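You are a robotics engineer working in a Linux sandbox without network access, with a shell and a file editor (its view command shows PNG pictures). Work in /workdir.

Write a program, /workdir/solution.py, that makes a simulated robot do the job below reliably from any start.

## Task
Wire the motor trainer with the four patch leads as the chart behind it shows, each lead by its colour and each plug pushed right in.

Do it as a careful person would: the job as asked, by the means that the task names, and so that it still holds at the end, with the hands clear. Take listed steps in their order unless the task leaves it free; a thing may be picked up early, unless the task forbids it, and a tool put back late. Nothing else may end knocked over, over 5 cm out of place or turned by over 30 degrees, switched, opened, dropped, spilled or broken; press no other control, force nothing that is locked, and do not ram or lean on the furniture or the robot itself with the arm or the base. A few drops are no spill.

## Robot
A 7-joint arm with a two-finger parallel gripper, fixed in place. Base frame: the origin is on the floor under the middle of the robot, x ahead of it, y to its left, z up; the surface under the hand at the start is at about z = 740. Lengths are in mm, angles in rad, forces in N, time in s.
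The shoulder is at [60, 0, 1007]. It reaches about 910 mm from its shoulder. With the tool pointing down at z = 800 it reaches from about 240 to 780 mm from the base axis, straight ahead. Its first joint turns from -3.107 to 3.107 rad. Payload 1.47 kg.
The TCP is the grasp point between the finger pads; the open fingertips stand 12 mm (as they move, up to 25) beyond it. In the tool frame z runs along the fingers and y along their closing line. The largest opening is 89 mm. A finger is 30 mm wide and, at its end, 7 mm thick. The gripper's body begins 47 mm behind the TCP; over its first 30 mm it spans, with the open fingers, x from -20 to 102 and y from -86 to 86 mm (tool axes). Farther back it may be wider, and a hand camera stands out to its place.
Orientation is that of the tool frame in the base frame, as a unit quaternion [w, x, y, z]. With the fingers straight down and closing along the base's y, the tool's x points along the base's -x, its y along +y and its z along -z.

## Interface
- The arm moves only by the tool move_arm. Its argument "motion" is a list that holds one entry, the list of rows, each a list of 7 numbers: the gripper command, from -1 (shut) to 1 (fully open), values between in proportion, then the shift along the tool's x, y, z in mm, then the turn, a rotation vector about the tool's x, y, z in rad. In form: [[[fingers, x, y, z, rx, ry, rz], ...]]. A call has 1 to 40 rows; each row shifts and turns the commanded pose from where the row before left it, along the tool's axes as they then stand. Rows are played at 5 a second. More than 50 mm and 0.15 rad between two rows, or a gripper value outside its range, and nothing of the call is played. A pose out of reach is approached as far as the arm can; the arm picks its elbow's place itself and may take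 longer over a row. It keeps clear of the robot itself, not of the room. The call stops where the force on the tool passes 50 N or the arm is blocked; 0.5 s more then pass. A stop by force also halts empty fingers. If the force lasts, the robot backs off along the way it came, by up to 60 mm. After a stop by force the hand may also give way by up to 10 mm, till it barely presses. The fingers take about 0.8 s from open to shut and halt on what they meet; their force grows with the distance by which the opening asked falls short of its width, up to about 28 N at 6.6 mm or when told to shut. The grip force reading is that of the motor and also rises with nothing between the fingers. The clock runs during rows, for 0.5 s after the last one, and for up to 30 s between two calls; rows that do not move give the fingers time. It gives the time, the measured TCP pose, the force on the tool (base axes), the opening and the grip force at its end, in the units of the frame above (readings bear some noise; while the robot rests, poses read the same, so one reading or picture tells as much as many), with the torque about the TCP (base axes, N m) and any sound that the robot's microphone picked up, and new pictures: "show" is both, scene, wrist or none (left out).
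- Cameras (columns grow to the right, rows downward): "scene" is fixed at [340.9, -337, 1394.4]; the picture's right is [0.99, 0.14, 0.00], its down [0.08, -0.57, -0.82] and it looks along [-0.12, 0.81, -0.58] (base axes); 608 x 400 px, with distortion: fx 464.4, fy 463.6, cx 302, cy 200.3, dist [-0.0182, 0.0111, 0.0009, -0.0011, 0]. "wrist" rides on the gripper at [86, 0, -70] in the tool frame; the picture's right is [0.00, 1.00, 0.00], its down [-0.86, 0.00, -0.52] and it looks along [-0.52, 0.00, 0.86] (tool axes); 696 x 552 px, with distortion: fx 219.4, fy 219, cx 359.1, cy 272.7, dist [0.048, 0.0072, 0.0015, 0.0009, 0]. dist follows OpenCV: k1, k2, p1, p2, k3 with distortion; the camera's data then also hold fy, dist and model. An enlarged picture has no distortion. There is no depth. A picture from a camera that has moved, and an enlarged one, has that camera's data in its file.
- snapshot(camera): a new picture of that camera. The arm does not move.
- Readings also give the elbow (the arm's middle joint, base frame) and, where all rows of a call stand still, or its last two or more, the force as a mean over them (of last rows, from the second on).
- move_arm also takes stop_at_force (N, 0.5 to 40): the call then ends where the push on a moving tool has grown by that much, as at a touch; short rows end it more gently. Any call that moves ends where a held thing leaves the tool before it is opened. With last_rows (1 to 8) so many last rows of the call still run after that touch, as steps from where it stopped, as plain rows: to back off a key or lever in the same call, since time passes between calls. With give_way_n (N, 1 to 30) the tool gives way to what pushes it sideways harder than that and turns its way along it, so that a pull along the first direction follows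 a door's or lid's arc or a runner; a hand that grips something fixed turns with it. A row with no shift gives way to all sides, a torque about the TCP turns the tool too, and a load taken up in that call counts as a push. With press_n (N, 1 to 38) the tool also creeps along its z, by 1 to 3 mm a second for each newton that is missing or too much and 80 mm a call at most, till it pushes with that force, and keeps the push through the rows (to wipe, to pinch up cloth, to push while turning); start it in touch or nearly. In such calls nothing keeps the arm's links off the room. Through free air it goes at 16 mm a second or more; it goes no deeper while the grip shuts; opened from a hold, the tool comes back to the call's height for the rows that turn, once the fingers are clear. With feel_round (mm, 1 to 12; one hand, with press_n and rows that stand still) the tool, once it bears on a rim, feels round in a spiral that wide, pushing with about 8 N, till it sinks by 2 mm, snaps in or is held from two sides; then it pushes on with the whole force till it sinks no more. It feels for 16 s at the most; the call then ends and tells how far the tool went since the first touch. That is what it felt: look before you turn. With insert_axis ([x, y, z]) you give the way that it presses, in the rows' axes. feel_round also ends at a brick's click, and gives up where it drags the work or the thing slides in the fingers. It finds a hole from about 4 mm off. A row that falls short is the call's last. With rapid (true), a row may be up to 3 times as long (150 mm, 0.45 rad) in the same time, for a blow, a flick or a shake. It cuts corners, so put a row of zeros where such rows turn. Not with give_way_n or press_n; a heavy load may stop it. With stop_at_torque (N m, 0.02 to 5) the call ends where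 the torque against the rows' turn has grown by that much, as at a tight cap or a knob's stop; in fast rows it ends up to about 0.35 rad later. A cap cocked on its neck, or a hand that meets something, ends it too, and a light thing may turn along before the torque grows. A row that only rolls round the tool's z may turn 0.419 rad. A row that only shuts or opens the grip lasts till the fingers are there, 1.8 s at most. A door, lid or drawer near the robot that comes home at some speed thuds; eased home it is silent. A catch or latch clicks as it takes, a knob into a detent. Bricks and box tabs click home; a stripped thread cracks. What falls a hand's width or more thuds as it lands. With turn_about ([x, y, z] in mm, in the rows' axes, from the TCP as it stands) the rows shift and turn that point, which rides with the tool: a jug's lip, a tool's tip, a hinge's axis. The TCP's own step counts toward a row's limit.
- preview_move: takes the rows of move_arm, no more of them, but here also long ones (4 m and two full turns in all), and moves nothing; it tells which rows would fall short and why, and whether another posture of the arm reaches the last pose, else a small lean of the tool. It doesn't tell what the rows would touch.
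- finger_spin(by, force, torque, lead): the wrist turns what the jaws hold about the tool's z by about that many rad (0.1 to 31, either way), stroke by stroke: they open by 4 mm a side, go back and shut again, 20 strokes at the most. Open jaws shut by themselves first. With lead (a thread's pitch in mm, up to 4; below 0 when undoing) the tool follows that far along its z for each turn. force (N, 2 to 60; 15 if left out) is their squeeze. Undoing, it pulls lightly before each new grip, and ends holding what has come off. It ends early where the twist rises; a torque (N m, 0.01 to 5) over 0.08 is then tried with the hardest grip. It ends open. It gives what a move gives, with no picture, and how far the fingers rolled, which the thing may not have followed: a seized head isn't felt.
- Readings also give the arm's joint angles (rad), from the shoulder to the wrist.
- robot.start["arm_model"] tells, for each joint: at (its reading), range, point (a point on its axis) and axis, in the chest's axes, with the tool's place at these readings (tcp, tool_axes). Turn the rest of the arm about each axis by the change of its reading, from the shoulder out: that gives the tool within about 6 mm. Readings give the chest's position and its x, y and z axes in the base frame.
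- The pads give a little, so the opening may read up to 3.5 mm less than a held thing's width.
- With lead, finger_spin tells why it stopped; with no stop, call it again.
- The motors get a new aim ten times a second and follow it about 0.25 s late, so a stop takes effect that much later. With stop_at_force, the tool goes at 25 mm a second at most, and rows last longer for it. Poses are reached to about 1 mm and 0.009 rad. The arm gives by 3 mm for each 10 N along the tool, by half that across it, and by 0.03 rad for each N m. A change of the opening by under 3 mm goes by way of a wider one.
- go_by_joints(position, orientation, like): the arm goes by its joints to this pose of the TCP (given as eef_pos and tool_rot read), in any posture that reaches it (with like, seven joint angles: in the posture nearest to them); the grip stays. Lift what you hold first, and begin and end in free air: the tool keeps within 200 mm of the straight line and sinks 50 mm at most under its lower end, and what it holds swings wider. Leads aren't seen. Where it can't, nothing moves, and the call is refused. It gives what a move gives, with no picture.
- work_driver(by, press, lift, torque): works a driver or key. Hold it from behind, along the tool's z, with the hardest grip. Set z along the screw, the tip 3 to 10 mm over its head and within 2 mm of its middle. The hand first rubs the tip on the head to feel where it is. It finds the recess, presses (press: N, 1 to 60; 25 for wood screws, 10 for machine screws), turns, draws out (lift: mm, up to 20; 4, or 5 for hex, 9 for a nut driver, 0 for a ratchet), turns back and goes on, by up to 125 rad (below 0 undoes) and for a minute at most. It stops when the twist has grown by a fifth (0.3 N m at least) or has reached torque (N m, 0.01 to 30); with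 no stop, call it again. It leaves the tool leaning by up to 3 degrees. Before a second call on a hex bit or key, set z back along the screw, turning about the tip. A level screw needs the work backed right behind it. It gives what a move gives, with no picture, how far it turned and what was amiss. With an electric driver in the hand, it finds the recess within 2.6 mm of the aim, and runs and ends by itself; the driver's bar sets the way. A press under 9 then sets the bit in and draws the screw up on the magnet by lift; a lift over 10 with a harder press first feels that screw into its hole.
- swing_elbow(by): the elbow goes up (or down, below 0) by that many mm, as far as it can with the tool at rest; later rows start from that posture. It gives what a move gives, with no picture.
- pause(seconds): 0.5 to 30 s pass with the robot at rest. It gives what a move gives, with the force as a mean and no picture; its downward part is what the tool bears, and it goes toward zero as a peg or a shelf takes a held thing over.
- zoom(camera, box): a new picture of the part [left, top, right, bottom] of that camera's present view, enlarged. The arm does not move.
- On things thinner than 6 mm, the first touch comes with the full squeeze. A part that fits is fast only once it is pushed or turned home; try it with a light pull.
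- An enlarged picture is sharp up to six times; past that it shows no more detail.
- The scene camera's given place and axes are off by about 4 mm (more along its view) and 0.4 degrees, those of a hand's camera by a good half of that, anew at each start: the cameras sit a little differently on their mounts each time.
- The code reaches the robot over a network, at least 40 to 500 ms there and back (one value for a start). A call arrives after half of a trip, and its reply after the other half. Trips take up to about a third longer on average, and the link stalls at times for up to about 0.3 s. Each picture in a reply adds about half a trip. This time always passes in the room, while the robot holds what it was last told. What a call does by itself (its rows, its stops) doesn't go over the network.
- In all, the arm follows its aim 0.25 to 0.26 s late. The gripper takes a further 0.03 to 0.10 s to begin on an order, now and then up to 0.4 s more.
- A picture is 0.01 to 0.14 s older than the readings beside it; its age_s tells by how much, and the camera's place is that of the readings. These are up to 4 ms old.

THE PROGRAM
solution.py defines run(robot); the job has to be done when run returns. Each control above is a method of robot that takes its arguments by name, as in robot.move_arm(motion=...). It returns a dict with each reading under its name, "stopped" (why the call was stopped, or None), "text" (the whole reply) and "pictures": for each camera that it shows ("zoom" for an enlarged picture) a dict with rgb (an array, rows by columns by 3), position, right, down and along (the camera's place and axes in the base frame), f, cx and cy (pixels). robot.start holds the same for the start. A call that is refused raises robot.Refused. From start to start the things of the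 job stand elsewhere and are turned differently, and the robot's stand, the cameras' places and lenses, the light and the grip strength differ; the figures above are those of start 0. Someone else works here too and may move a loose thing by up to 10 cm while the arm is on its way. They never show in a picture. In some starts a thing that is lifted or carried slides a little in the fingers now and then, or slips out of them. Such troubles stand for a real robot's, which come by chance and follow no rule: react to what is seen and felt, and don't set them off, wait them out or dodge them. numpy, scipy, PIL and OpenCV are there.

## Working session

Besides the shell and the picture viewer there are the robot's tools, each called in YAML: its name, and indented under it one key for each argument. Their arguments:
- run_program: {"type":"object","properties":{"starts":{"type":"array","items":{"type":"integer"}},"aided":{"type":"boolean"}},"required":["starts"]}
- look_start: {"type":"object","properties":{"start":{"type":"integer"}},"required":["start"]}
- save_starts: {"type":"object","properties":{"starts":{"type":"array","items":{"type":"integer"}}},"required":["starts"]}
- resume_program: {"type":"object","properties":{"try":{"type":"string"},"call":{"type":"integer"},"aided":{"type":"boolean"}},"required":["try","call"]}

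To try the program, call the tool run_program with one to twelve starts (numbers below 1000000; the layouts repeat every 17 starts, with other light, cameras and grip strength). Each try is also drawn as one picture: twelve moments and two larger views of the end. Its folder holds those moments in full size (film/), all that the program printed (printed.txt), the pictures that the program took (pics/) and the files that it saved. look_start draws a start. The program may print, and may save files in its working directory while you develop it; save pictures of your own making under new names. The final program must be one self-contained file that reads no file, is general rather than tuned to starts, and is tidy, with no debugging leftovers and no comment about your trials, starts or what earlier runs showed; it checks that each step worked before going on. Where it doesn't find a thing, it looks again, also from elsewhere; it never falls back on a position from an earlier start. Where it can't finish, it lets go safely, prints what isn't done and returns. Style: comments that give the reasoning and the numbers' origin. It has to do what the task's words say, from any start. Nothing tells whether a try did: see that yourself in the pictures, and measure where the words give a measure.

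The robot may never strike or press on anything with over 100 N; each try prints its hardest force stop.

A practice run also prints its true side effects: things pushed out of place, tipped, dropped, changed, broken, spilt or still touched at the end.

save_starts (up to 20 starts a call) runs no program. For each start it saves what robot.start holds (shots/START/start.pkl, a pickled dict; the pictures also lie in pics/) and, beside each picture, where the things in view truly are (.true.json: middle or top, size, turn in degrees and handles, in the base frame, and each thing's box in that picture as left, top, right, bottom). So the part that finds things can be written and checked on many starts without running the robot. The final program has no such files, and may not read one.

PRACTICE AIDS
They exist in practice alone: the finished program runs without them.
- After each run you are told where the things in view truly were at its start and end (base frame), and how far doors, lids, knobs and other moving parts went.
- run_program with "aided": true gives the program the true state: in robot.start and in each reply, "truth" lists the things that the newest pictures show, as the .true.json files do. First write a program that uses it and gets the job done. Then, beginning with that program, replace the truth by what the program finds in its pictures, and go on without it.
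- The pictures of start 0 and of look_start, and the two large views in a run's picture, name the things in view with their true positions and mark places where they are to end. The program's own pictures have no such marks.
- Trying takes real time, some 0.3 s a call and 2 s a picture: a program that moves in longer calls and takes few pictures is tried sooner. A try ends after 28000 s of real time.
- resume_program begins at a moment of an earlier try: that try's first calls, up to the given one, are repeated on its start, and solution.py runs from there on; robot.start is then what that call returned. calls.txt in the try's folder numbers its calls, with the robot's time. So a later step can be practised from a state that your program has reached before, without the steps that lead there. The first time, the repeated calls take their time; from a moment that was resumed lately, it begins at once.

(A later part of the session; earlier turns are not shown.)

View /workdir/tmp/m.png

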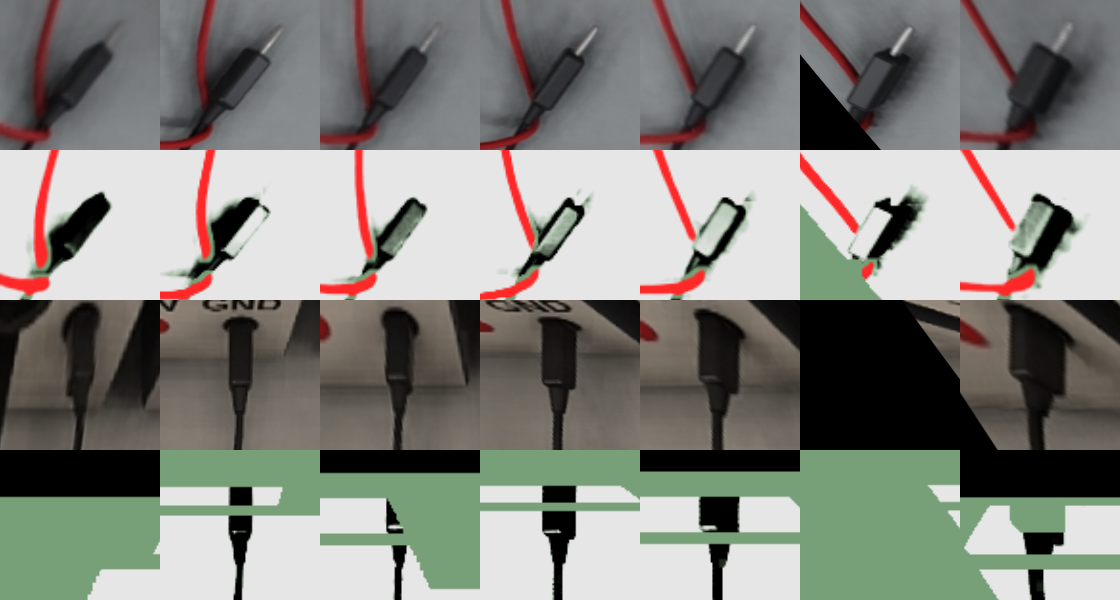

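```bash
cd /workdir; wc -l src/*; cat src/a_base.py src/b_trainer.py
```

```text
  132 src/a_base.py
  192 src/b_trainer.py
  249 src/c_leads.py
   19 src/collect.py
  167 src/d_plan.py
   99 src/e_arm.py
  203 src/f_job.py
   45 src/z_dbg.py
 1106 total
"""Wire the motor trainer with its four patch leads, as the chart behind it shows.

The program finds the trainer, measures its sockets and reads the chart. Then it repeats:
survey the leads in 3-D with the wrist camera, plan an order in which no lead hangs over a
plug that is still to be picked up, and move one plug. It ends when a survey shows all eight
plugs right in.

Most lengths are in the bench frame (mm): x along the trainer's face, from the supply to the
motor; y into the face, so the leads lie at y < 0; z up from the bench top. A heading is the
direction of a plug's pin, or of the hand that holds it: 0 at the face, positive to the left.
"""
from collections import namedtuple
from itertools import combinations, permutations

import cv2
import numpy as np
from scipy import ndimage
from scipy.optimize import least_squares, minimize
from scipy.spatial import cKDTree
from scipy.spatial.transform import Rotation

BENCH_Z = 740.0                 # from the task's text; the wrist camera refines it

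# The trainer's three boxes, measured by triangulation with the wrist camera.
BOXES = (("SUPPLY", -267, -123), ("DRIVER", -98, 98), ("MOTOR", 123, 267))
SOCKET_X = np.array([-240.0, -195, -150, -70, -25, 25, 70, 150, 195, 240])
SOCKET_NAMES = ("5 V", "12 V", "GND", "V+", "GND", "M1", "M2", "A", "B", "TACH")
SOCKET_Z = 42.0
BOX_HEIGHT = 90.0

# A plug along its axis, from the middle of its 30 x 12 x 12 mm body, measured likewise.
PIN_TIP, BODY_HALF, SLEEVE_END, PLUG_RADIUS = 33.0, 15.0, -28.0, 6.0
CABLE_LENGTH = 290.0
COLOURS = ("red", "black", "yellow", "blue")

# The wrist camera in the tool frame, from the robot's data (columns: right, down, along).
CAMERA_AT = np.array([86.0, 0.0, -70.0])
CAMERA_AXES = np.array([[0, 1, 0], [-0.8557, 0, -0.5175], [-0.5175, 0, 0.8557]]).T
OPENING = 21.0                  # to straddle a plug with 4.5 mm to spare on each side
GRIP_BACK = 6.0                 # behind the body's middle, so the fingers end short of the face
UP = np.array([0.0, 0.0, 1.0])


class Trouble(Exception):
    """A step did not work."""


def turn(heading, pitch=0.0, roll=0.0):
    """Axes whose y points along the heading, raised by pitch and rolled about itself."""
    return Rotation.from_euler("ZXY", [heading, pitch, roll]).as_matrix()


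def forward(heading):
    return np.array([-np.sin(heading), np.cos(heading), 0.0])


def hand_axes(heading, lean=0.0):
    """Fingers down, camera behind them: it then sees a held plug's pin and the socket."""
    return turn(heading, lean) @ np.array([[0.0, -1, 0], [-1, 0, 0], [0, 0, -1]])


def wrap(angle):
    return (angle + np.pi) % (2 * np.pi) - np.pi


def plane_grid(origin, across, along, columns, rows):
    """Points of a plane as an array of rows x columns x 3."""
    return (np.asarray(origin, float) + np.multiply.outer(columns, across)[None]
            + np.multiply.outer(rows, along)[:, None])


class Frame:
    """A frame given by its origin and axes in the robot's base frame."""

    def __init__(self, origin=(0, 0, 0), heading=0.0):
        self.origin, self.axes = np.array(origin, float), turn(heading)
        self.heading = heading

    def local(self, point):
        return (np.asarray(point, float) - self.origin) @ self.axes

    def base(self, point):
        return self.origin + self.axes @ point

    def moved(self, shift, angle):
        return Frame(self.base(np.asarray(shift, float)), self.heading + angle)


class View:
    """A picture with its camera's place and axes."""

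    def __init__(self, picture, at, axes):
        self.picture, self.rgb, self.at, self.axes = picture, picture["rgb"], at, axes
        self.lens = np.array([[picture["f"], 0, picture["cx"]],
                              [0, picture.get("fy", picture["f"]), picture["cy"]], [0, 0, 1]])
        self.dist = np.array(picture.get("dist", np.zeros(5)), float)

    @classmethod
    def as_given(cls, picture, frame):
        axes = np.stack([picture[k] for k in ("right", "down", "along")], 1)
        axes = Rotation.from_matrix(frame.axes.T @ axes).as_matrix()
        return cls(picture, frame.local(picture["position"]), axes)

    def project(self, points):
        seen = (np.asarray(points, float) - self.at) @ self.axes
        depth = np.maximum(seen[..., 2], 1.0)
        x, y = (np.clip(seen[..., i] / depth, -5, 5) for i in (0, 1))
        k1, k2, p1, p2, k3 = self.dist
        r2 = x * x + y * y
        gain = 1 + r2 * (k1 + r2 * (k2 + r2 * k3))
        bent = np.stack([x * gain + 2 * p1 * x * y + p2 * (r2 + 2 * x * x),
                         y * gain + p1 * (r2 + 2 * y * y) + 2 * p2 * x * y], -1)
        return bent * np.diag(self.lens)[:2] + self.lens[:2, 2]

    def rays(self, pixels):
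        pixels = np.asarray(pixels, float)
        flat = cv2.undistortPointsIter(pixels.reshape(-1, 1, 2), self.lens, self.dist, None, None,
                                       (cv2.TERM_CRITERIA_COUNT, 20, 0))[:, 0]
        rays = np.c_[flat, np.ones(len(flat))] @ self.axes.T
        rays /= np.linalg.norm(rays, axis=1, keepdims=True)
        return rays.reshape(pixels.shape[:-1] + (3,))

    def shows(self, points):
        pixels = self.project(points)
        return ((pixels >= 0) & (pixels <= np.array(self.rgb.shape[1::-1]) - 1)).all(-1)

    def sample(self, image, grid, outside=0):
        """What an image of this view's size shows at a grid of points."""
        return cv2.remap(image, self.project(grid).astype(np.float32), None, cv2.INTER_LINEAR,
                         borderValue=outside)


# ---------------------------------------------------------------- the trainer and the chart

FACE_GREY, HEADER_BLUE, INK = (165, 160, 155), (25, 50, 110), (25, 25, 25)


def ring_colour(socket):
    if SOCKET_NAMES[socket] == "GND":
        return INK
    return (150, 24, 24) if "V" in SOCKET_NAMES[socket] else (198, 193, 188)


def face_drawing():
    """The three front faces, 540 x 90 mm at 4 px/mm."""
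    image = np.full((360, 2160, 3), (45, 47, 52), np.uint8)

    def pixel(x, z):
        return int(round(4 * (x + 270))), int(round(4 * (BOX_HEIGHT - z)))

    def write(words, x, z, colour):
        scale = 1.6 if words == "TACH" else 2.0
        (width, height), _ = cv2.getTextSize(words, 0, scale, 8)
        column, row = pixel(x, z)
        cv2.putText(image, words, (column - width // 2 + 4, row + height // 2 - 2), 0, scale,
                    colour, 8)

    for name, left, right in BOXES:
        cv2.rectangle(image, pixel(left, 0), pixel(right, 72), FACE_GREY, -1)
        cv2.rectangle(image, pixel(left, 72), pixel(right, BOX_HEIGHT), HEADER_BLUE, -1)
        write(name, (left + right) / 2, 81, FACE_GREY)
    for socket, x in enumerate(SOCKET_X):
        cv2.circle(image, pixel(x, SOCKET_Z), 36, ring_colour(socket), -1)
        cv2.circle(image, pixel(x, SOCKET_Z), 36, INK, 2)
        cv2.circle(image, pixel(x, SOCKET_Z), 10, INK, -1)
        write(SOCKET_NAMES[socket], x, 60, INK)
    return image


def tones(rgb):
    """Log brightness and two log colour ratios: gain and colour cast only add constants."""
    log = np.log(rgb.astype(np.float32) + 8)
    return np.stack([log.mean(-1), 1.5 * (log[..., 0] - log[..., 1]),
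                     1.5 * (log[..., 2] - log[..., 1])], -1)


def find_board(view, pattern, step, row_places, headings, xs, ys):
    """Where a flat pattern that stands on the bench matches the view best.

    The pattern's columns are `step` mm apart, as are the xs, and its rows lie at row_places
    (y, z). Returns the correlation, the pattern's middle and its heading.
    """
    pattern = tones(pattern)
    pattern -= pattern.mean((0, 1))
    pattern /= np.linalg.norm(pattern)
    image = tones(cv2.GaussianBlur(view.rgb, (0, 0), 0.8))
    outside = tuple(map(float, image.mean((0, 1))))
    rows, width = pattern.shape[:2]

    def window_sums(values):
        total = np.cumsum(values, 1, dtype=float)
        total = np.concatenate([0 * total[:, :1], total], 1)
        return total[:, width:] - total[:, :-width]

    best = (-1.0, None, None)
    for heading in headings:
        axes = turn(heading)
        grid = plane_grid((0, 0, 0), axes[:, 0], axes[:, 1], xs, ys)
        product = total = squares = 0
        for (y, z), row in zip(row_places, pattern):
            seen = view.sample(image, grid + axes @ [0, y, z], outside)
            product = product + cv2.matchTemplate(seen, row[None], cv2.TM_CCORR)
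            total, squares = total + seen, squares + seen * seen
        spread = (window_sums(squares) - window_sums(total) ** 2 / (rows * width)).sum(-1)
        score = product / np.sqrt(np.maximum(spread, 10))
        score[ys < view.at @ axes[:, 1] + 50] = 0        # seen edge-on or from behind
        i, j = np.unravel_index(score.argmax(), score.shape)
        if score[i, j] > best[0]:
            best = (score[i, j], axes @ [xs[j] + step * (width - 1) / 2, ys[i], 0], heading)
    return best


def find_trainer(view, near=None):
    """The bench frame to about a centimetre, from a view in the base frame, or None."""
    rows = [(0, BENCH_Z + BOX_HEIGHT - 4.5 - 9 * i) for i in range(10)]

    def search(step, headings, xs, ys):
        pattern = cv2.resize(face_drawing(), (540 // step, 10), interpolation=cv2.INTER_AREA)
        return find_board(view, pattern, step, rows, headings, np.arange(*xs, step), ys)

    # First coarsely, over all that faces the robot within its reach, then finely.
    if near:
        middle, heading = near.origin, near.heading
    else:
        _, middle, heading = search(10, np.radians(np.arange(-210, 31, 2.0)), (-700, 700),
                                    np.arange(300, 900, 6))
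    x, y, _ = middle @ turn(heading)
    score, middle, heading = search(4, heading + np.radians(np.arange(-3, 3.1, 0.5)),
                                    (x - 340, x + 340), np.arange(y - 30, y + 30, 2))
    # The trainer correlates at about 0.8, the rest of the room at about 0.3.
    return Frame(middle + BENCH_Z * UP, heading) if score > 0.55 else None


def find_rings(view, reach):
    """(socket, pixel) for each socket ring seen clearly within `reach` mm of its place."""
    span = np.arange(-48, 49) / 4
    radius = np.hypot(*np.meshgrid(span, span))
    wide = np.arange(-48 - 4 * reach, 49 + 4 * reach) / 4
    found = []
    for socket, x in enumerate(SOCKET_X):
        grid = plane_grid((x, 0, SOCKET_Z), (1, 0, 0), UP, wide, wide)
        if not view.shows(grid[::len(wide) - 1, ::len(wide) - 1]).all():
            continue
        ring = np.full(radius.shape + (3,), FACE_GREY, np.float32)
        for limit, colour in ((9, 40), (8.4, ring_colour(socket)), (3.2, 120), (2.5, 15)):
            ring[radius < limit] = colour
        score = cv2.matchTemplate(view.sample(view.rgb.astype(np.float32), grid),
                                  cv2.GaussianBlur(ring, (0, 0), 2), cv2.TM_CCOEFF_NORMED)
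        i, j = np.unravel_index(score.argmax(), score.shape)
        # A ring in plain view correlates at 0.85 or more, a half hidden one at about 0.5.
        if score[i, j] < 0.75 or not (0 < i < 8 * reach and 0 < j < 8 * reach):
            continue
        dz, dx = (0.5 * (a - c) / (a - 2 * b + c)
                  for a, b, c in (score[i - 1:i + 2, j], score[i, j - 1:j + 2]))
        found.append((socket, view.project(grid[i + 48, j + 48] + [dx / 4, 0, dz / 4])))
    return found


def calibrate(arm, shots):
    """Fit the bench frame and the wrist camera's mount to the socket rings in (picture, TCP)s.

    Tells whether enough rings agree. The mount is known to about 2 mm and 0.004 rad
    beforehand, which holds the fit where the views say little.
    """
    for reach in (14, 4):
        rings = [find_rings(arm.wrist_view(*shot), reach) for shot in shots]
        if sum(map(len, rings)) < 15:
            return False

        def misses(guess):
            frame, gaps = arm.frame.moved(guess[:3], guess[3]), []
            for shot, found in zip(shots, rings):
                if found:
                    view = arm.wrist_view(*shot, frame, guess[4:])
                    sockets = np.array([(SOCKET_X[s], 0, SOCKET_Z) for s, _ in found])
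                    gaps.append(np.cross(view.rays([p for _, p in found]), sockets - view.at))
            return np.r_[np.concatenate(gaps).ravel(), guess[4:7] / 4, guess[7:] / 0.008]

        fit = least_squares(misses, np.r_[np.zeros(4), arm.mount_error], loss="soft_l1",
                            f_scale=0.2, x_scale="jac")
        arm.frame, arm.mount_error = arm.frame.moved(fit.x[:3], fit.x[3]), fit.x[4:]
    return np.median(np.abs(fit.fun)) < 0.5


def colour_of(light):
    """Index into COLOURS for RGB values given relative to a grey surround."""
    red, green, blue = np.moveaxis(np.log(light + 0.06), -1, 0)
    # A lead's brightest channel is e^1.5 times its darkest; half covered, still e^0.5.
    return np.select([blue - red > 0.38, (red - blue > 0.38) & (red + blue < 2 * green),
                      red - green > 0.33], [3, 2, 0], 1)


def read_chart(view):
    """{colour: its two sockets, left first} from a view in the bench frame, or None.

    The chart leans back by 30 degrees on a foot 90 mm high. It draws the boxes at 0.738 of
    their width, and each lead as a line that runs down from its sockets. Rows are mm up
    the chart: headers 223 to 249, panels from 145, sockets at 168.
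    """
    scale, slope = 0.738, np.array([0, 0.5, 0.866])
    drawing = np.full((105, 408, 3), (198, 193, 188), np.uint8)         # rows 255 down to 150
    for _, left, right in BOXES:
        columns = slice(round(204 + scale * left), round(204 + scale * right))
        drawing[6:, columns], drawing[6:32, columns] = FACE_GREY, (55, 75, 125)
    for socket, x in enumerate(SOCKET_X):
        cv2.circle(drawing, (round(204 + scale * x), 87), 8, ring_colour(socket), -1)
    score, middle, heading = find_board(
        view, cv2.resize(drawing, (136, 15), interpolation=cv2.INTER_AREA), 3,
        [(90 * UP + (251.5 - 7 * i) * slope)[1:] for i in range(15)],
        np.radians(np.arange(-12, 12.1, 1.5)), np.arange(-400, 400, 3), np.arange(60, 240, 3))
    if score < 0.55:
        return None
    axes, wiring = turn(heading), {colour: [] for colour in COLOURS}
    for socket, x in enumerate(SOCKET_X):
        grid = plane_grid(middle + 90 * UP, axes[:, 0], axes @ slope,
                          scale * x + np.arange(-12, 13), np.arange(129, 140))
        across = view.sample(view.rgb, grid).mean(0)
        light = across / np.percentile(across, 70, axis=0)
        darkest = light[light.min(1).argmin()]
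        if darkest.min() < 0.75:
            wiring[COLOURS[colour_of(darkest)]].append(socket)
    return wiring if all(len(pair) == 2 for pair in wiring.values()) else None
```

```bash
cd /workdir; cat src/c_leads.py
```

```text
# ---------------------------------------------------------------- seeing the leads

# at: the middle of the body; socket: the one that its pin is in, if any.
Plug = namedtuple("Plug", "colour at heading pitch socket", defaults=(0.0, None))

# What the hand covers in a wrist picture with the fingers up to 25 mm open, as tangents.
HAND_OUTLINE = np.array([(-0.2, 0.04), (0.2, 0.04), (0.36, 0.42), (0.95, 0.68), (1.6, 1.4),
                         (-1.6, 1.4), (-0.95, 0.68), (-0.36, 0.42)])
FREE_BENCH = (322, 283)         # free of other things: 55 mm past the trainer's ends, 283 before it
WHOLE_BENCH = (400, 330)
BODY_CORNERS = np.array([(x, y, z) for x in (-5.7, 5.7) for y in (-15, 15) for z in (-5.7, 5.7)])
SLEEVE_RIM = np.array([(radius * np.cos(a), y, radius * np.sin(a))
                       for y, radius in ((-15, 4.5), (-30, 2.3)) for a in np.arange(6) * np.pi / 3])


class Overhead:
    """A wrist view redrawn on the bench top at 1 px/mm, sorted into bare bench and leads.

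    What is neither stays unknown, as does all outside the area (|x|, -y at most).
    """

    def __init__(self, view, area=FREE_BENCH):
        self.at, self.corner = view.at, -np.array(area)
        grid = plane_grid((0, 0, 0), (1, 0, 0), (0, 1, 0), np.arange(-area[0], area[0]),
                          np.arange(-area[1], 40))
        clear = np.ones(view.rgb.shape[:2], np.float32)
        cv2.fillPoly(clear, [(HAND_OUTLINE * view.lens[0, 0] + view.lens[:2, 2]).astype(int)], 0)
        # Farther than 65 degrees from straight below, a cable is thinner than two pixels.
        seen = (view.sample(clear, grid) > 0.99) & (np.linalg.norm(grid - self.at, axis=-1)
                                                   < 2.4 * self.at[2])
        # The faces are plain up to 29 mm, under the rings, but for the seam at their foot.
        on_face = self.at + (grid - self.at) * (self.at[1] / np.minimum(self.at[1] - grid[..., 1:2], -1))
        seen &= (grid[..., 1] < -3) | ((np.abs(on_face[..., 2] - 17) < 12) & np.any(
            [(left + 4 < on_face[..., 0]) & (on_face[..., 0] < right - 4) for _, left, right in BOXES], 0))
        rgb = view.sample(view.rgb.astype(np.float32), grid)
        light = rgb / np.median(rgb[seen], axis=0) if seen.any() else rgb
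        # The ratio of brightest to darkest channel is 1 on the bench and e^1.5 on a lead.
        vivid = np.log((light.max(-1) + 0.06) / (light.min(-1) + 0.06))
        coloured = np.clip((vivid - 0.35) / 0.4, 0, 1)
        # The black lead has 0.25 of the ground's brightness, shadows 0.5 or more. The ground
        # is what remains without the dark things up to 27 mm wide.
        grey = light.max(-1)
        ground = cv2.morphologyEx(cv2.blur(grey, (3, 3)), cv2.MORPH_CLOSE, np.ones((27, 27)))
        grey = grey / np.clip(ground, 0.5, 1.1)
        black = np.clip((0.54 - grey) / 0.16, 0, 1) * (1 - cv2.dilate(coloured, np.ones((5, 5))))
        seen &= ground > 0.5
        kind = colour_of(light)
        self.leads = np.dstack([seen * (black if colour == "black" else coloured * (kind == i))
                                for i, colour in enumerate(COLOURS)]).astype(np.float32)
        self.bare = (seen * (1 - coloured) * np.clip((grey - 0.42) / 0.25, 0, 1)).astype(np.float32)
        # Where leads cross, colour bleeds into black, so brightness tells which is in front.
        dark = (grey < 0.42) & (cv2.dilate(black * (grey < 0.35), np.ones((13, 13))) > 0.9) & (vivid < 0.7)
        self.front = np.select([~seen, dark, (coloured > 0.9) & (grey > 0.5)], [-1, COLOURS.index("black"), kind], -1)

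    def project(self, points):
        gain = self.at[2] / (self.at[2] - points[..., 2:])
        return self.at[:2] + (points[..., :2] - self.at[:2]) * gain - self.corner

    def level(self, image, corner, size, step, z):
        """What an image of this view shows on a level grid at the height z."""
        gain = step * self.at[2] / (self.at[2] - z)
        column, row = self.project(np.array([*corner, z]))
        return cv2.warpAffine(image, np.array([[gain, 0, column], [0, gain, row]]), size,
                              flags=cv2.INTER_LINEAR | cv2.WARP_INVERSE_MAP)


class PlugFit:
    """Fits a plug's outline to the pixels of its colour near a place, in several views."""

    def __init__(self, views, colour, near):
        self.colour, self.patches = colour, []
        for view in views:
            middle = np.round(view.project(np.asarray(near, float)))
            shift = np.c_[np.eye(2), 60 - middle]
            own = cv2.warpAffine(view.leads, shift, (120, 120))[..., COLOURS.index(colour)]
            bare = cv2.warpAffine(view.bare, shift, (120, 120))
            if (own + bare)[45:75, 45:75].mean() > 0.3:
                # Sums along the rows turn a sum over an area into one round its outline.
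                self.patches.append((view, middle - 59.5, np.cumsum(np.dstack([own, bare]), 1)))

    def covered(self, pose):
        """Own colour and bare bench within the outline, and its area, over all views."""
        total = np.zeros(3)
        axes = turn(*pose[3:])
        for view, corner, sums in self.patches:
            body, sleeve = (cv2.convexHull((view.project(pose[:3] + part @ axes.T) - corner)
                                           .astype(np.float32)) for part in (BODY_CORNERS, SLEEVE_RIM))
            overlap = cv2.intersectConvexConvex(body, sleeve)[1]
            for outline, sign in ((body, 1), (sleeve, 1), (overlap, -1)):
                if outline is not None:
                    total += sign * sum_within(outline[:, 0], sums)
        return total

    def gain(self, pose):
        own, bare, _ = self.covered(np.asarray(pose, float))
        return own - 1.5 * bare

    def refine(self, pose, free=(0, 1, 2, 3, 4)):
        """The best plug near a pose (x, y, z, heading, pitch), and how well it fits, up to 1."""
        steps = np.diag([2.5, 2.5, 2.5, 0.15, 0.15])[list(free)]
        simplex = np.vstack([np.zeros(len(free)), np.eye(len(free))])
        best = minimize(lambda k: -self.gain(pose + k @ steps), simplex[0], method="Nelder-Mead",
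                        options=dict(initial_simplex=simplex, xatol=0.04, fatol=1))
        pose = pose + best.x @ steps
        own, bare, area = self.covered(pose)
        fit = (own - bare) / max(own + bare, 0.5 * area, 1)
        return Plug(self.colour, pose[:3], wrap(pose[3]), pose[4]), fit


def sum_within(outline, row_sums):
    """The sums of an image's channels within a polygon, and its area (Green's theorem)."""
    edges = np.roll(outline, -1, 0) - outline
    points = outline[:, None] + edges[:, None] * ((np.arange(80, dtype="f") + 0.5) / 80)[:, None]
    values = cv2.remap(row_sums, points, None, cv2.INTER_LINEAR, borderMode=cv2.BORDER_REPLICATE)
    return np.abs(edges[:, 1] @ np.dstack([values, points[..., 0]]).mean(1))


class Survey:
    """The leads in 3-D: the points of each, and its plugs."""

    CORNER, SIZE, STEP, HEIGHTS = np.array([-400, -330]), (400, 164), 2, np.arange(2, 90, 2)

    def __init__(self, views):
        self.views = views
        self.points, self.loose, self.plugged = {}, [], {}
        support = self.carve()
        for index, colour in enumerate(COLOURS):
            solid = support[..., index] > 0
            points = self.places(np.argwhere(solid))
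            self.find_plugged(colour, points)
            self.find_loose(colour, solid)
            self.points[colour] = self.without_ghosts(points, support[..., index][solid])

    def plugs(self, colour):
        return [plug for plug in [*self.plugged.values(), *self.loose] if plug.colour == colour]

    def places(self, cells):
        return np.c_[self.CORNER + self.STEP * cells[:, :0:-1], self.HEIGHTS[cells[:, 0]]] * 1.0

    def carve(self):
        """A cell is a lead's if two views show its colour there and hardly any the bench."""
        support = []
        for z in self.HEIGHTS:
            grid = (self.CORNER, self.SIZE, self.STEP, z)
            own = sum(view.level(view.leads, *grid) for view in self.views)
            bare = sum(view.level(view.bare, *grid) ** 2 for view in self.views)[..., None]
            support.append((own - bare) * ((own > 1.5) & (own > 3.5 * bare)))
        return np.array(support)

    def without_ghosts(self, points, support):
        """Rays to different parts of a lead also cross in mid-air. A true point is the best
        supported one on its ray in most views; of equals the lowest, as leads sag."""
        support = support - 0.015 * points[:, 2]
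        votes = np.zeros(len(points))
        for view in self.views:
            pixels = np.round(view.project(points)).astype(int)
            inside = np.flatnonzero(((pixels >= 0) & (pixels < view.bare.shape[::-1])).all(1))
            columns, rows = pixels[inside].T
            best = np.zeros(view.bare.shape)
            np.maximum.at(best, (rows, columns), support[inside])
            best = cv2.dilate(best, np.ones((3, 3)))[rows, columns]
            votes[inside] += view.leads[rows, columns].sum(1) * np.where(support[inside] > best - 0.4, 1, -1)
        points = points[votes > 0]
        return points[cKDTree(points).query_ball_point(points, 8, return_length=True) >= 4]

    def find_plugged(self, colour, points):
        for socket, x in enumerate(SOCKET_X):
            rear = np.array([x, -2 * BODY_HALF, SOCKET_Z])
            if (np.linalg.norm(points - rear, axis=1) < 7).sum() > 30:
                plug, fit = PlugFit(self.views, colour, rear).refine(
                    np.array([x, -BODY_HALF, SOCKET_Z, 0, 0]), free=[1])
                if fit > 0.6:
                    self.plugged[socket] = plug._replace(socket=socket)

    def find_loose(self, colour, solid):
        """Fit plugs where the lead is thick: a cable fills a fifth of a 10 mm cube."""
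        fill = ndimage.uniform_filter(solid.astype(np.float32), 5, mode="constant")
        cells = np.argwhere(fill > 0.6)
        thick = self.places(cells[np.argsort(-fill[fill > 0.6])])
        plugs = self.plugs(colour)
        for plug in plugs:
            thick = thick[np.linalg.norm(thick - plug.at, axis=1) > 30]
        found = []
        while len(thick) and len(found) < 8 and len(plugs) < 2:
            distance = np.linalg.norm(thick - thick[0], axis=1)
            middle = thick[distance < 26].mean(0)
            fitter = PlugFit(self.views, colour, middle)
            heading = max(np.arange(12) * np.pi / 12, key=lambda h: fitter.gain([*middle, h, 0]))
            found.append(max((fitter.refine(np.array([*middle, h, 0])) for h in (heading, heading - np.pi)),
                             key=lambda result: result[1]))
            thick = thick[(distance > 16) & (np.linalg.norm(thick - found[-1][0].at, axis=1) > 26)]
        self.dbg = getattr(self, "dbg", []) + found #DBG
        for plug, fit in sorted(found, key=lambda result: -result[1]):
            if fit > 0.6 and len(plugs) < 2 and all(np.linalg.norm(plug.at - other.at) > 11 for other in plugs):
                plugs.append(plug)
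                self.loose.append(plug)

    def crossings(self, upper, lower):
        """How many pixels of one lead interrupt another, which shows on both sides of them."""
        angles = np.arange(18) * np.pi / 18
        reaches = np.round(np.r_[7 * np.exp(1j * angles), 13 * np.exp(1j * angles)])
        down, right = reaches.real.astype(int), reaches.imag.astype(int)
        count = 0
        for view in self.views:
            rows, columns = (index[:, None] + 13 for index in np.nonzero(view.front == COLOURS.index(upper)))
            below = np.pad(view.leads[..., COLOURS.index(lower)] > 0.9, 13)
            count += (below[rows + down, columns + right] & below[rows - down, columns - right]).any(1).sum()
        return count


class Held:
    """Where a plug is in the fingers, from an enlarged wrist picture in the hand's frame.

    That frame has the TCP as its origin, y ahead and z up. The pads fix the plug sideways, but
    it can slide and tilt between them. The camera looks along the slit between the pads and
    gives two sight lines: to the body's front edge, and to where the sleeve is 6.5 mm thick.
    """

    FRONT_EDGE, NECK = np.array([14.5, 5.6]), np.array([-23.2, 0.0])

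    def __init__(self, view, colour):
        angles = np.radians(np.arange(30, 66, 0.05))                    # down from the camera
        self.camera = view.at[1:]
        rays = np.c_[np.zeros(len(angles)), np.cos(angles), -np.sin(angles)]
        depths = (view.at[2] + 20) / np.sin(angles)                     # to the plug's usual axis
        slit = (view.at * (0, 1, 1) + depths[:, None] * rays)[:, None] + np.outer(np.arange(-45, 46) / 10, (1, 0, 0))
        light = view.sample(view.rgb, slit) / np.percentile(view.rgb, 80, axis=(0, 1))
        own = (light.min(-1) < 0.55) & (colour_of(light) == COLOURS.index(colour))
        self.dbg = (view.sample(view.rgb, slit), own) #DBG
        widths = ndimage.median_filter(own.sum(1) / 10, 9)
        runs, count = ndimage.label(ndimage.binary_closing(widths > 6.5, np.ones(25)))
        if not count:
            raise Trouble("no plug shows in the fingers")
        self.sights = angles[runs == 1 + np.bincount(runs)[1:].argmax()][[0, -1]]

    def pose(self, known, value):
        """(tip ahead, tip up, pitch), given one more measure: the `height` of the body's
        middle, or the `reach` of the pin's tip."""
        def misses(guess):
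            cos, sin = np.cos(guess[2]), np.sin(guess[2])
            marks = np.array([self.FRONT_EDGE, self.NECK, (0, 0)]) - (PIN_TIP, 0)
            marks = guess[:2] + marks @ [[cos, sin], [-sin, cos]]
            ahead, up = (marks[:2] - self.camera).T
            return [*(125 * (np.arctan2(-up, ahead) - self.sights)),
                    (marks[2, 1] if known == "height" else guess[0]) - value]

        return least_squares(misses, [PIN_TIP + GRIP_BACK, -20, 0], x_scale=[1, 1, 0.03]).x
```

```bash
cd /workdir; cat src/d_plan.py src/e_arm.py
```

```text
# ---------------------------------------------------------------- planning
# The leads lie across each other, and a plugged-in one hangs in a loop over the rest. They are
# taken one by one, in the order that tangles least. Poses are arrays (..., 3): x, y, heading.

SPOTS = np.array([(x, y, heading) for x in range(-280, 281, 20) for y in range(-75, -240, -32)
                  for heading in (-0.5, 0, 0.5)], float)


def pose_of(plug):
    return np.array([*plug.at[:2], plug.heading])


def socket_pose(socket):
    return np.array([SOCKET_X[socket], -BODY_HALF, 0.0])


def beside(pose, right, ahead):
    """The point so far to the right of a pose and ahead of it."""
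    cos, sin = np.cos(pose[..., 2]), np.sin(pose[..., 2])
    return pose[..., :2] + np.stack([right * cos - ahead * sin, right * sin + ahead * cos], -1)


def room(pose, points, length=15.0, opening=OPENING):
    """The gap between the open fingers at a plug's pose and the nearest of points (..., n, 2)."""
    offsets = points[..., :2] - beside(pose, 0, -GRIP_BACK)[..., None, :]
    cos, sin = np.cos(pose[..., 2:]), np.sin(pose[..., 2:])
    across = offsets[..., 0] * cos + offsets[..., 1] * sin
    along = offsets[..., 1] * cos - offsets[..., 0] * sin
    return np.maximum(np.abs(across) - opening / 2 - 7, np.abs(along) - length).min(-1, initial=99)


def shortfall(gap, wanted):
    """0 for a gap as wide as wanted, rising to 1 for none."""
    return np.clip(1 - gap / wanted, 0, 1)


def loop_between(left, right):
    """Points (..., 40, 2) of a smooth curve of the cable's length that joins two plugs."""
    t, k = np.linspace(0, 1, 40)[:, None], np.arange(6)
    weights = np.array([1, 5, 10, 10, 5, 1]) * t ** k * (1 - t) ** (5 - k)
    left, right = np.broadcast_arrays(left, right)
    depth = np.full(left.shape[:-1], 100.0)
    for _ in range(6):
        curve = weights @ np.stack([beside(pose, 0, SLEEVE_END - share * depth) for pose, share in (
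            (left, 0), (left, 0.6), (left, 1), (right, 1), (right, 0.6), (right, 0))], -2)
        length = np.linalg.norm(np.diff(curve, axis=-2), axis=-1).sum(-1)
        depth = np.maximum(depth + 0.7 * (CABLE_LENGTH - length), 10)
    return curve


def strain(left, right):
    """The cost, in moves, of putting a lead's plugs at two poses.

    The cable bends no tighter than about 30 mm radius. Where such bends and the straight
    between them take over 200 mm of it, it begins to swing the other plug round and drag it;
    where the plugs pass each other, it twists.
    """
    reach = beside(right, -30, SLEEVE_END) - beside(left, 30, SLEEVE_END)
    needed = np.linalg.norm(reach, axis=-1) + 30 * (np.pi + right[..., 2] - left[..., 2])
    mean = (left[..., 2] + right[..., 2]) / 2
    passing = -15 - reach[..., 0] * np.cos(mean) - reach[..., 1] * np.sin(mean)
    return np.minimum((np.maximum(needed - 200, 0) / 45) ** 2 + (np.maximum(passing, 0) / 15) ** 2, 5)


def hand_heading(arm, pose, side):
    """The heading nearest to a plug's that the hand can take there, wound to this side."""
    # The last joint ends 0.4 rad past the bearing when wound to the right; to the left,
    # where the robot's body keeps the elbow from helping, it ends at the bearing.
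    turns = np.arange(-0.4 if side < 0 else 0, 3, 0.01) * side
    headings = arm.bearing(pose) + turns
    # The hand's body comes lower than the boxes' tops: 20 mm ahead, 102 behind, 80 aside.
    extent = np.maximum(20 * np.cos(headings), -102 * np.cos(headings)) + 80 * np.abs(np.sin(headings))
    overlap = np.maximum(extent + 4 + beside(pose, 0, -GRIP_BACK)[1], 0)
    return wrap(headings[(np.abs(wrap(headings - pose[2])) + overlap).argmin()])


class Lead:
    """A lead's two plugs and sockets, left (0) and right (1), and what lies round it."""

    def __init__(self, arm, survey, colour, sockets):
        self.colour, self.sockets = colour, sockets
        first, second = survey.plugs(colour)
        if first.socket in sockets:
            in_order = first.socket == sockets[0]
        else:
            in_order = np.cross(second.at - first.at, forward(first.heading) + forward(second.heading))[2] > 0
        self.plugs = [first, second] if in_order else [second, first]
        self.poses = [pose_of(plug) for plug in self.plugs]
        self.goals = [socket_pose(socket) for socket in sockets]
        self.free_ends = [end for end in (0, 1) if self.plugs[end].socket != sockets[end]]
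        self.loop = loop_between(*self.goals)
        self.points = survey.points[colour]
        self.others = np.concatenate([survey.points[other] for other in COLOURS if other != colour])
        # A spot needs room for the fingers, and for the pin and the sleeve to lie flat.
        self.spot_costs = (1 + 3 * shortfall(room(SPOTS, self.others, 38), 8)
                           + shortfall(room(SPOTS, self.others[self.others[:, 2] > 18], 60), 8)
                           + 0.3 * np.abs(SPOTS[:, 2]) + 9 * ~arm.reaches(SPOTS)
                           + 9 * (SPOTS[:, 2] - arm.bearing(SPOTS) > 0.4))

    @staticmethod
    def strain(end, pose, partner):
        return strain(partner, pose) if end else strain(pose, partner)

    def costs_of_spots(self, end):
        """A cable follows when it is pulled, but buckles when its plug is moved backward."""
        return self.spot_costs + np.maximum(self.poses[end][1] - 20 - SPOTS[:, 1], 0) / 40

    def spot_near(self, end, pose):
        costs = (self.spot_costs + self.strain(end, SPOTS, self.poses[1 - end])
                 + np.linalg.norm(SPOTS[:, :2] - pose[:2], axis=1) / 80)
        return SPOTS[costs.argmin()]

    def next_move(self, grip_costs):
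        """(end, spot) to begin the cheapest way in: straight to the socket, with no spot, or,
        where the cable is too short for that, by way of one or two spots on the bench."""
        if len(self.free_ends) == 1:
            return self.free_ends[0], None
        options = []
        for end in (0, 1):
            partner, partner_goal = self.poses[1 - end], self.goals[1 - end]
            options.append((grip_costs[end] + self.strain(end, self.goals[end], partner), end, None))
            second_spot = (self.strain(end, SPOTS[:, None], SPOTS) + self.costs_of_spots(1 - end)
                           + self.strain(end, self.goals[end], SPOTS)).min(1)
            costs = (self.costs_of_spots(end) + self.strain(end, SPOTS, partner)
                     + np.minimum(self.strain(end, SPOTS, partner_goal), second_spot))
            options.append((grip_costs[end] + costs.min(), end, SPOTS[costs.argmin()]))
        return min(options, key=lambda option: option[0])[1:]


def cost_of_order(survey, early, late):
    """How much harder the job gets, in moves, if one lead is plugged in before another."""
    # Lifting a lead drags along one that lies on it. A crossing shows as 40 pixels or more.
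    cost = 2.5 * np.clip((survey.crossings(late.colour, early.colour)
                          - survey.crossings(early.colour, late.colour)) / 40, 0, 1)
    for end in early.free_ends:
        cost += 2 * shortfall(room(early.poses[end], late.points), 3)
    left, right = SOCKET_X[early.sockets]
    for end in late.free_ends:
        x, y, _ = pose = late.poses[end]
        # A loop is easy to push aside where it hangs high and slack, 75 to 125 mm out.
        cost += shortfall(room(pose, early.loop) + 5, 15) * (1 if -125 < y < -75 else 1.5)
        within = left < x < right and y > early.loop[:, 1].min()
        # A plug that is lifted out of a loop hooks it, and the farther it goes, the tighter.
        cost += within * max(0, left - late.goals[end][0], late.goals[end][0] - right) / 45
    return cost


def plan(survey, leads, begun, failures):
    """The next move as (lead, end, spot). The lead that is begun is finished first."""
    def grip_costs(lead):
        return [2 * shortfall(room(pose, lead.others), 3) + failures.near(plug)
                for pose, plug in zip(lead.poses, lead.plugs)]

    before = {pair: cost_of_order(survey, *pair) for pair in permutations(leads, 2)}
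    lead = min(permutations(leads), key=lambda order: (
        2 * sum(map(failures.near, order[0].plugs)) - 5 * (order[0].colour == begun)
        + sum(before[pair] for pair in combinations(order, 2))))[0]
    return lead, *lead.next_move(grip_costs(lead))


class Failures(list):
    """The plugs, as they lay, whose move did not work."""

    def near(self, plug):
        return sum(old.colour == plug.colour and np.linalg.norm(old.at - plug.at) < 20 for old in self)


# ---------------------------------------------------------------- the arm

REACH = 690.0                   # from the shoulder, fingers down: 720 by the robot's data


class Arm:
    """The robot's calls and readings, in the bench frame."""

    def __init__(self, robot):
        self.robot, self.reading = robot, robot.start
        self.frame = Frame()
        self.gap = 89.0                          # the opening last asked for
        self.mount_error = np.zeros(6)           # of the wrist camera: shift, rotation vector

    @property
    def at(self):
        return self.frame.local(self.reading["eef_pos"])

    @property
    def axes(self):
        in_base = Rotation.from_quat(np.roll(self.reading["tool_rot"], -1)).as_matrix()
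        return self.frame.axes.T @ in_base

    @property
    def force(self):
        return np.array(self.reading.get("mean force", self.reading["contact_force"])) @ self.frame.axes

    @property
    def shoulder(self):
        return self.frame.local((60, 0, 1007))

    def bearing(self, point):
        """The heading from the shoulder to a point."""
        offset = np.asarray(point)[..., :2] - self.shoulder[:2]
        return np.arctan2(-offset[..., 0], offset[..., 1])

    def reaches(self, point):
        return np.linalg.norm(np.asarray(point)[..., :2] - self.shoulder[:2], axis=-1) < REACH

    def play(self, steps, **options):
        """Play rows of (shift, turn) in the tool's axes; tells whether they all ran."""
        rows = [[self.gap / 44.5 - 1] + [float(v) for v in step] for step in steps]
        for first in range(0, len(rows), 40):
            self.reading = self.robot.move_arm(motion=[rows[first:first + 40]], **options)
            if self.reading["stopped"]:
                return False
        return True

    def move(self, point, axes=None, step=40.0, **options):
        """Go straight to a pose, by at most `step` mm a row; tells whether nothing stopped it."""
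        now = self.axes
        shift = np.asarray(point, float) - self.at
        swing = np.zeros(3) if axes is None else Rotation.from_matrix(now.T @ axes).as_rotvec()
        count = int(max(np.linalg.norm(shift) / step, np.linalg.norm(swing) / 0.12)) + 1
        steps = []
        for _ in range(count):
            steps.append(np.r_[shift @ now, swing] / count)
            now = now @ Rotation.from_rotvec(swing / count).as_matrix()
        # Still rows let the arm settle; a picture is up to 0.14 s older than its pose.
        return self.play(steps + [np.zeros(6)] * (2 if "show" in options else 1), **options)

    def look(self, point, heading, lean=0.0):
        """A wrist picture from a pose, with the TCP's reading."""
        self.move(point, hand_axes(heading, lean), show="wrist")
        return self.reading["pictures"]["wrist"], self.reading["eef_pos"]

    def grip(self, gap):
        self.gap = gap
        self.play([np.zeros(6)] * 2)
        return self.reading["finger_gap"]

    def wrist_view(self, picture, tcp, frame=None, mount_error=None):
        """A wrist picture, placed by the TCP's reading and the camera's calibrated mount."""
        frame = frame or self.frame
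        error = self.mount_error if mount_error is None else mount_error
        tool = View.as_given(picture, frame).axes @ CAMERA_AXES.T
        return View(picture, frame.local(tcp) + tool @ (CAMERA_AT + error[:3]),
                    tool @ Rotation.from_rotvec(error[3:]).as_matrix() @ CAMERA_AXES)

    def unwind(self, side):
        """Take the plain elbow-up posture, with the last joint wound to this side (1 or -1).

        With the camera toward the robot, the last joint is half a turn from its zero, and can
        get there from either end of its range. From the negative end the hand can turn freely
        to the right, from the positive end to the left. The change is made high over the
        bench, where the camera can swing round.
        """
        point = np.array([self.shoulder[0] / 2, -90, 230])
        bearing = self.bearing(point)
        now = np.sign(self.reading["joint angles"][6])
        self.move(point, hand_axes(bearing + 0.3 * now))
        axes = self.frame.axes @ hand_axes(bearing + 0.3 * side)
        azimuth = wrap(self.frame.heading + bearing + np.pi / 2)
        self.reading = self.robot.go_by_joints(
            position=self.frame.base(point).tolist(),
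            orientation=np.roll(Rotation.from_matrix(axes).as_quat(), 1).tolist(),
            like=[float(azimuth + 1.3 * side), 0.6, -1.3 * side, 1.9, 0.6 * side, 1.2, 2.5 * side])
```

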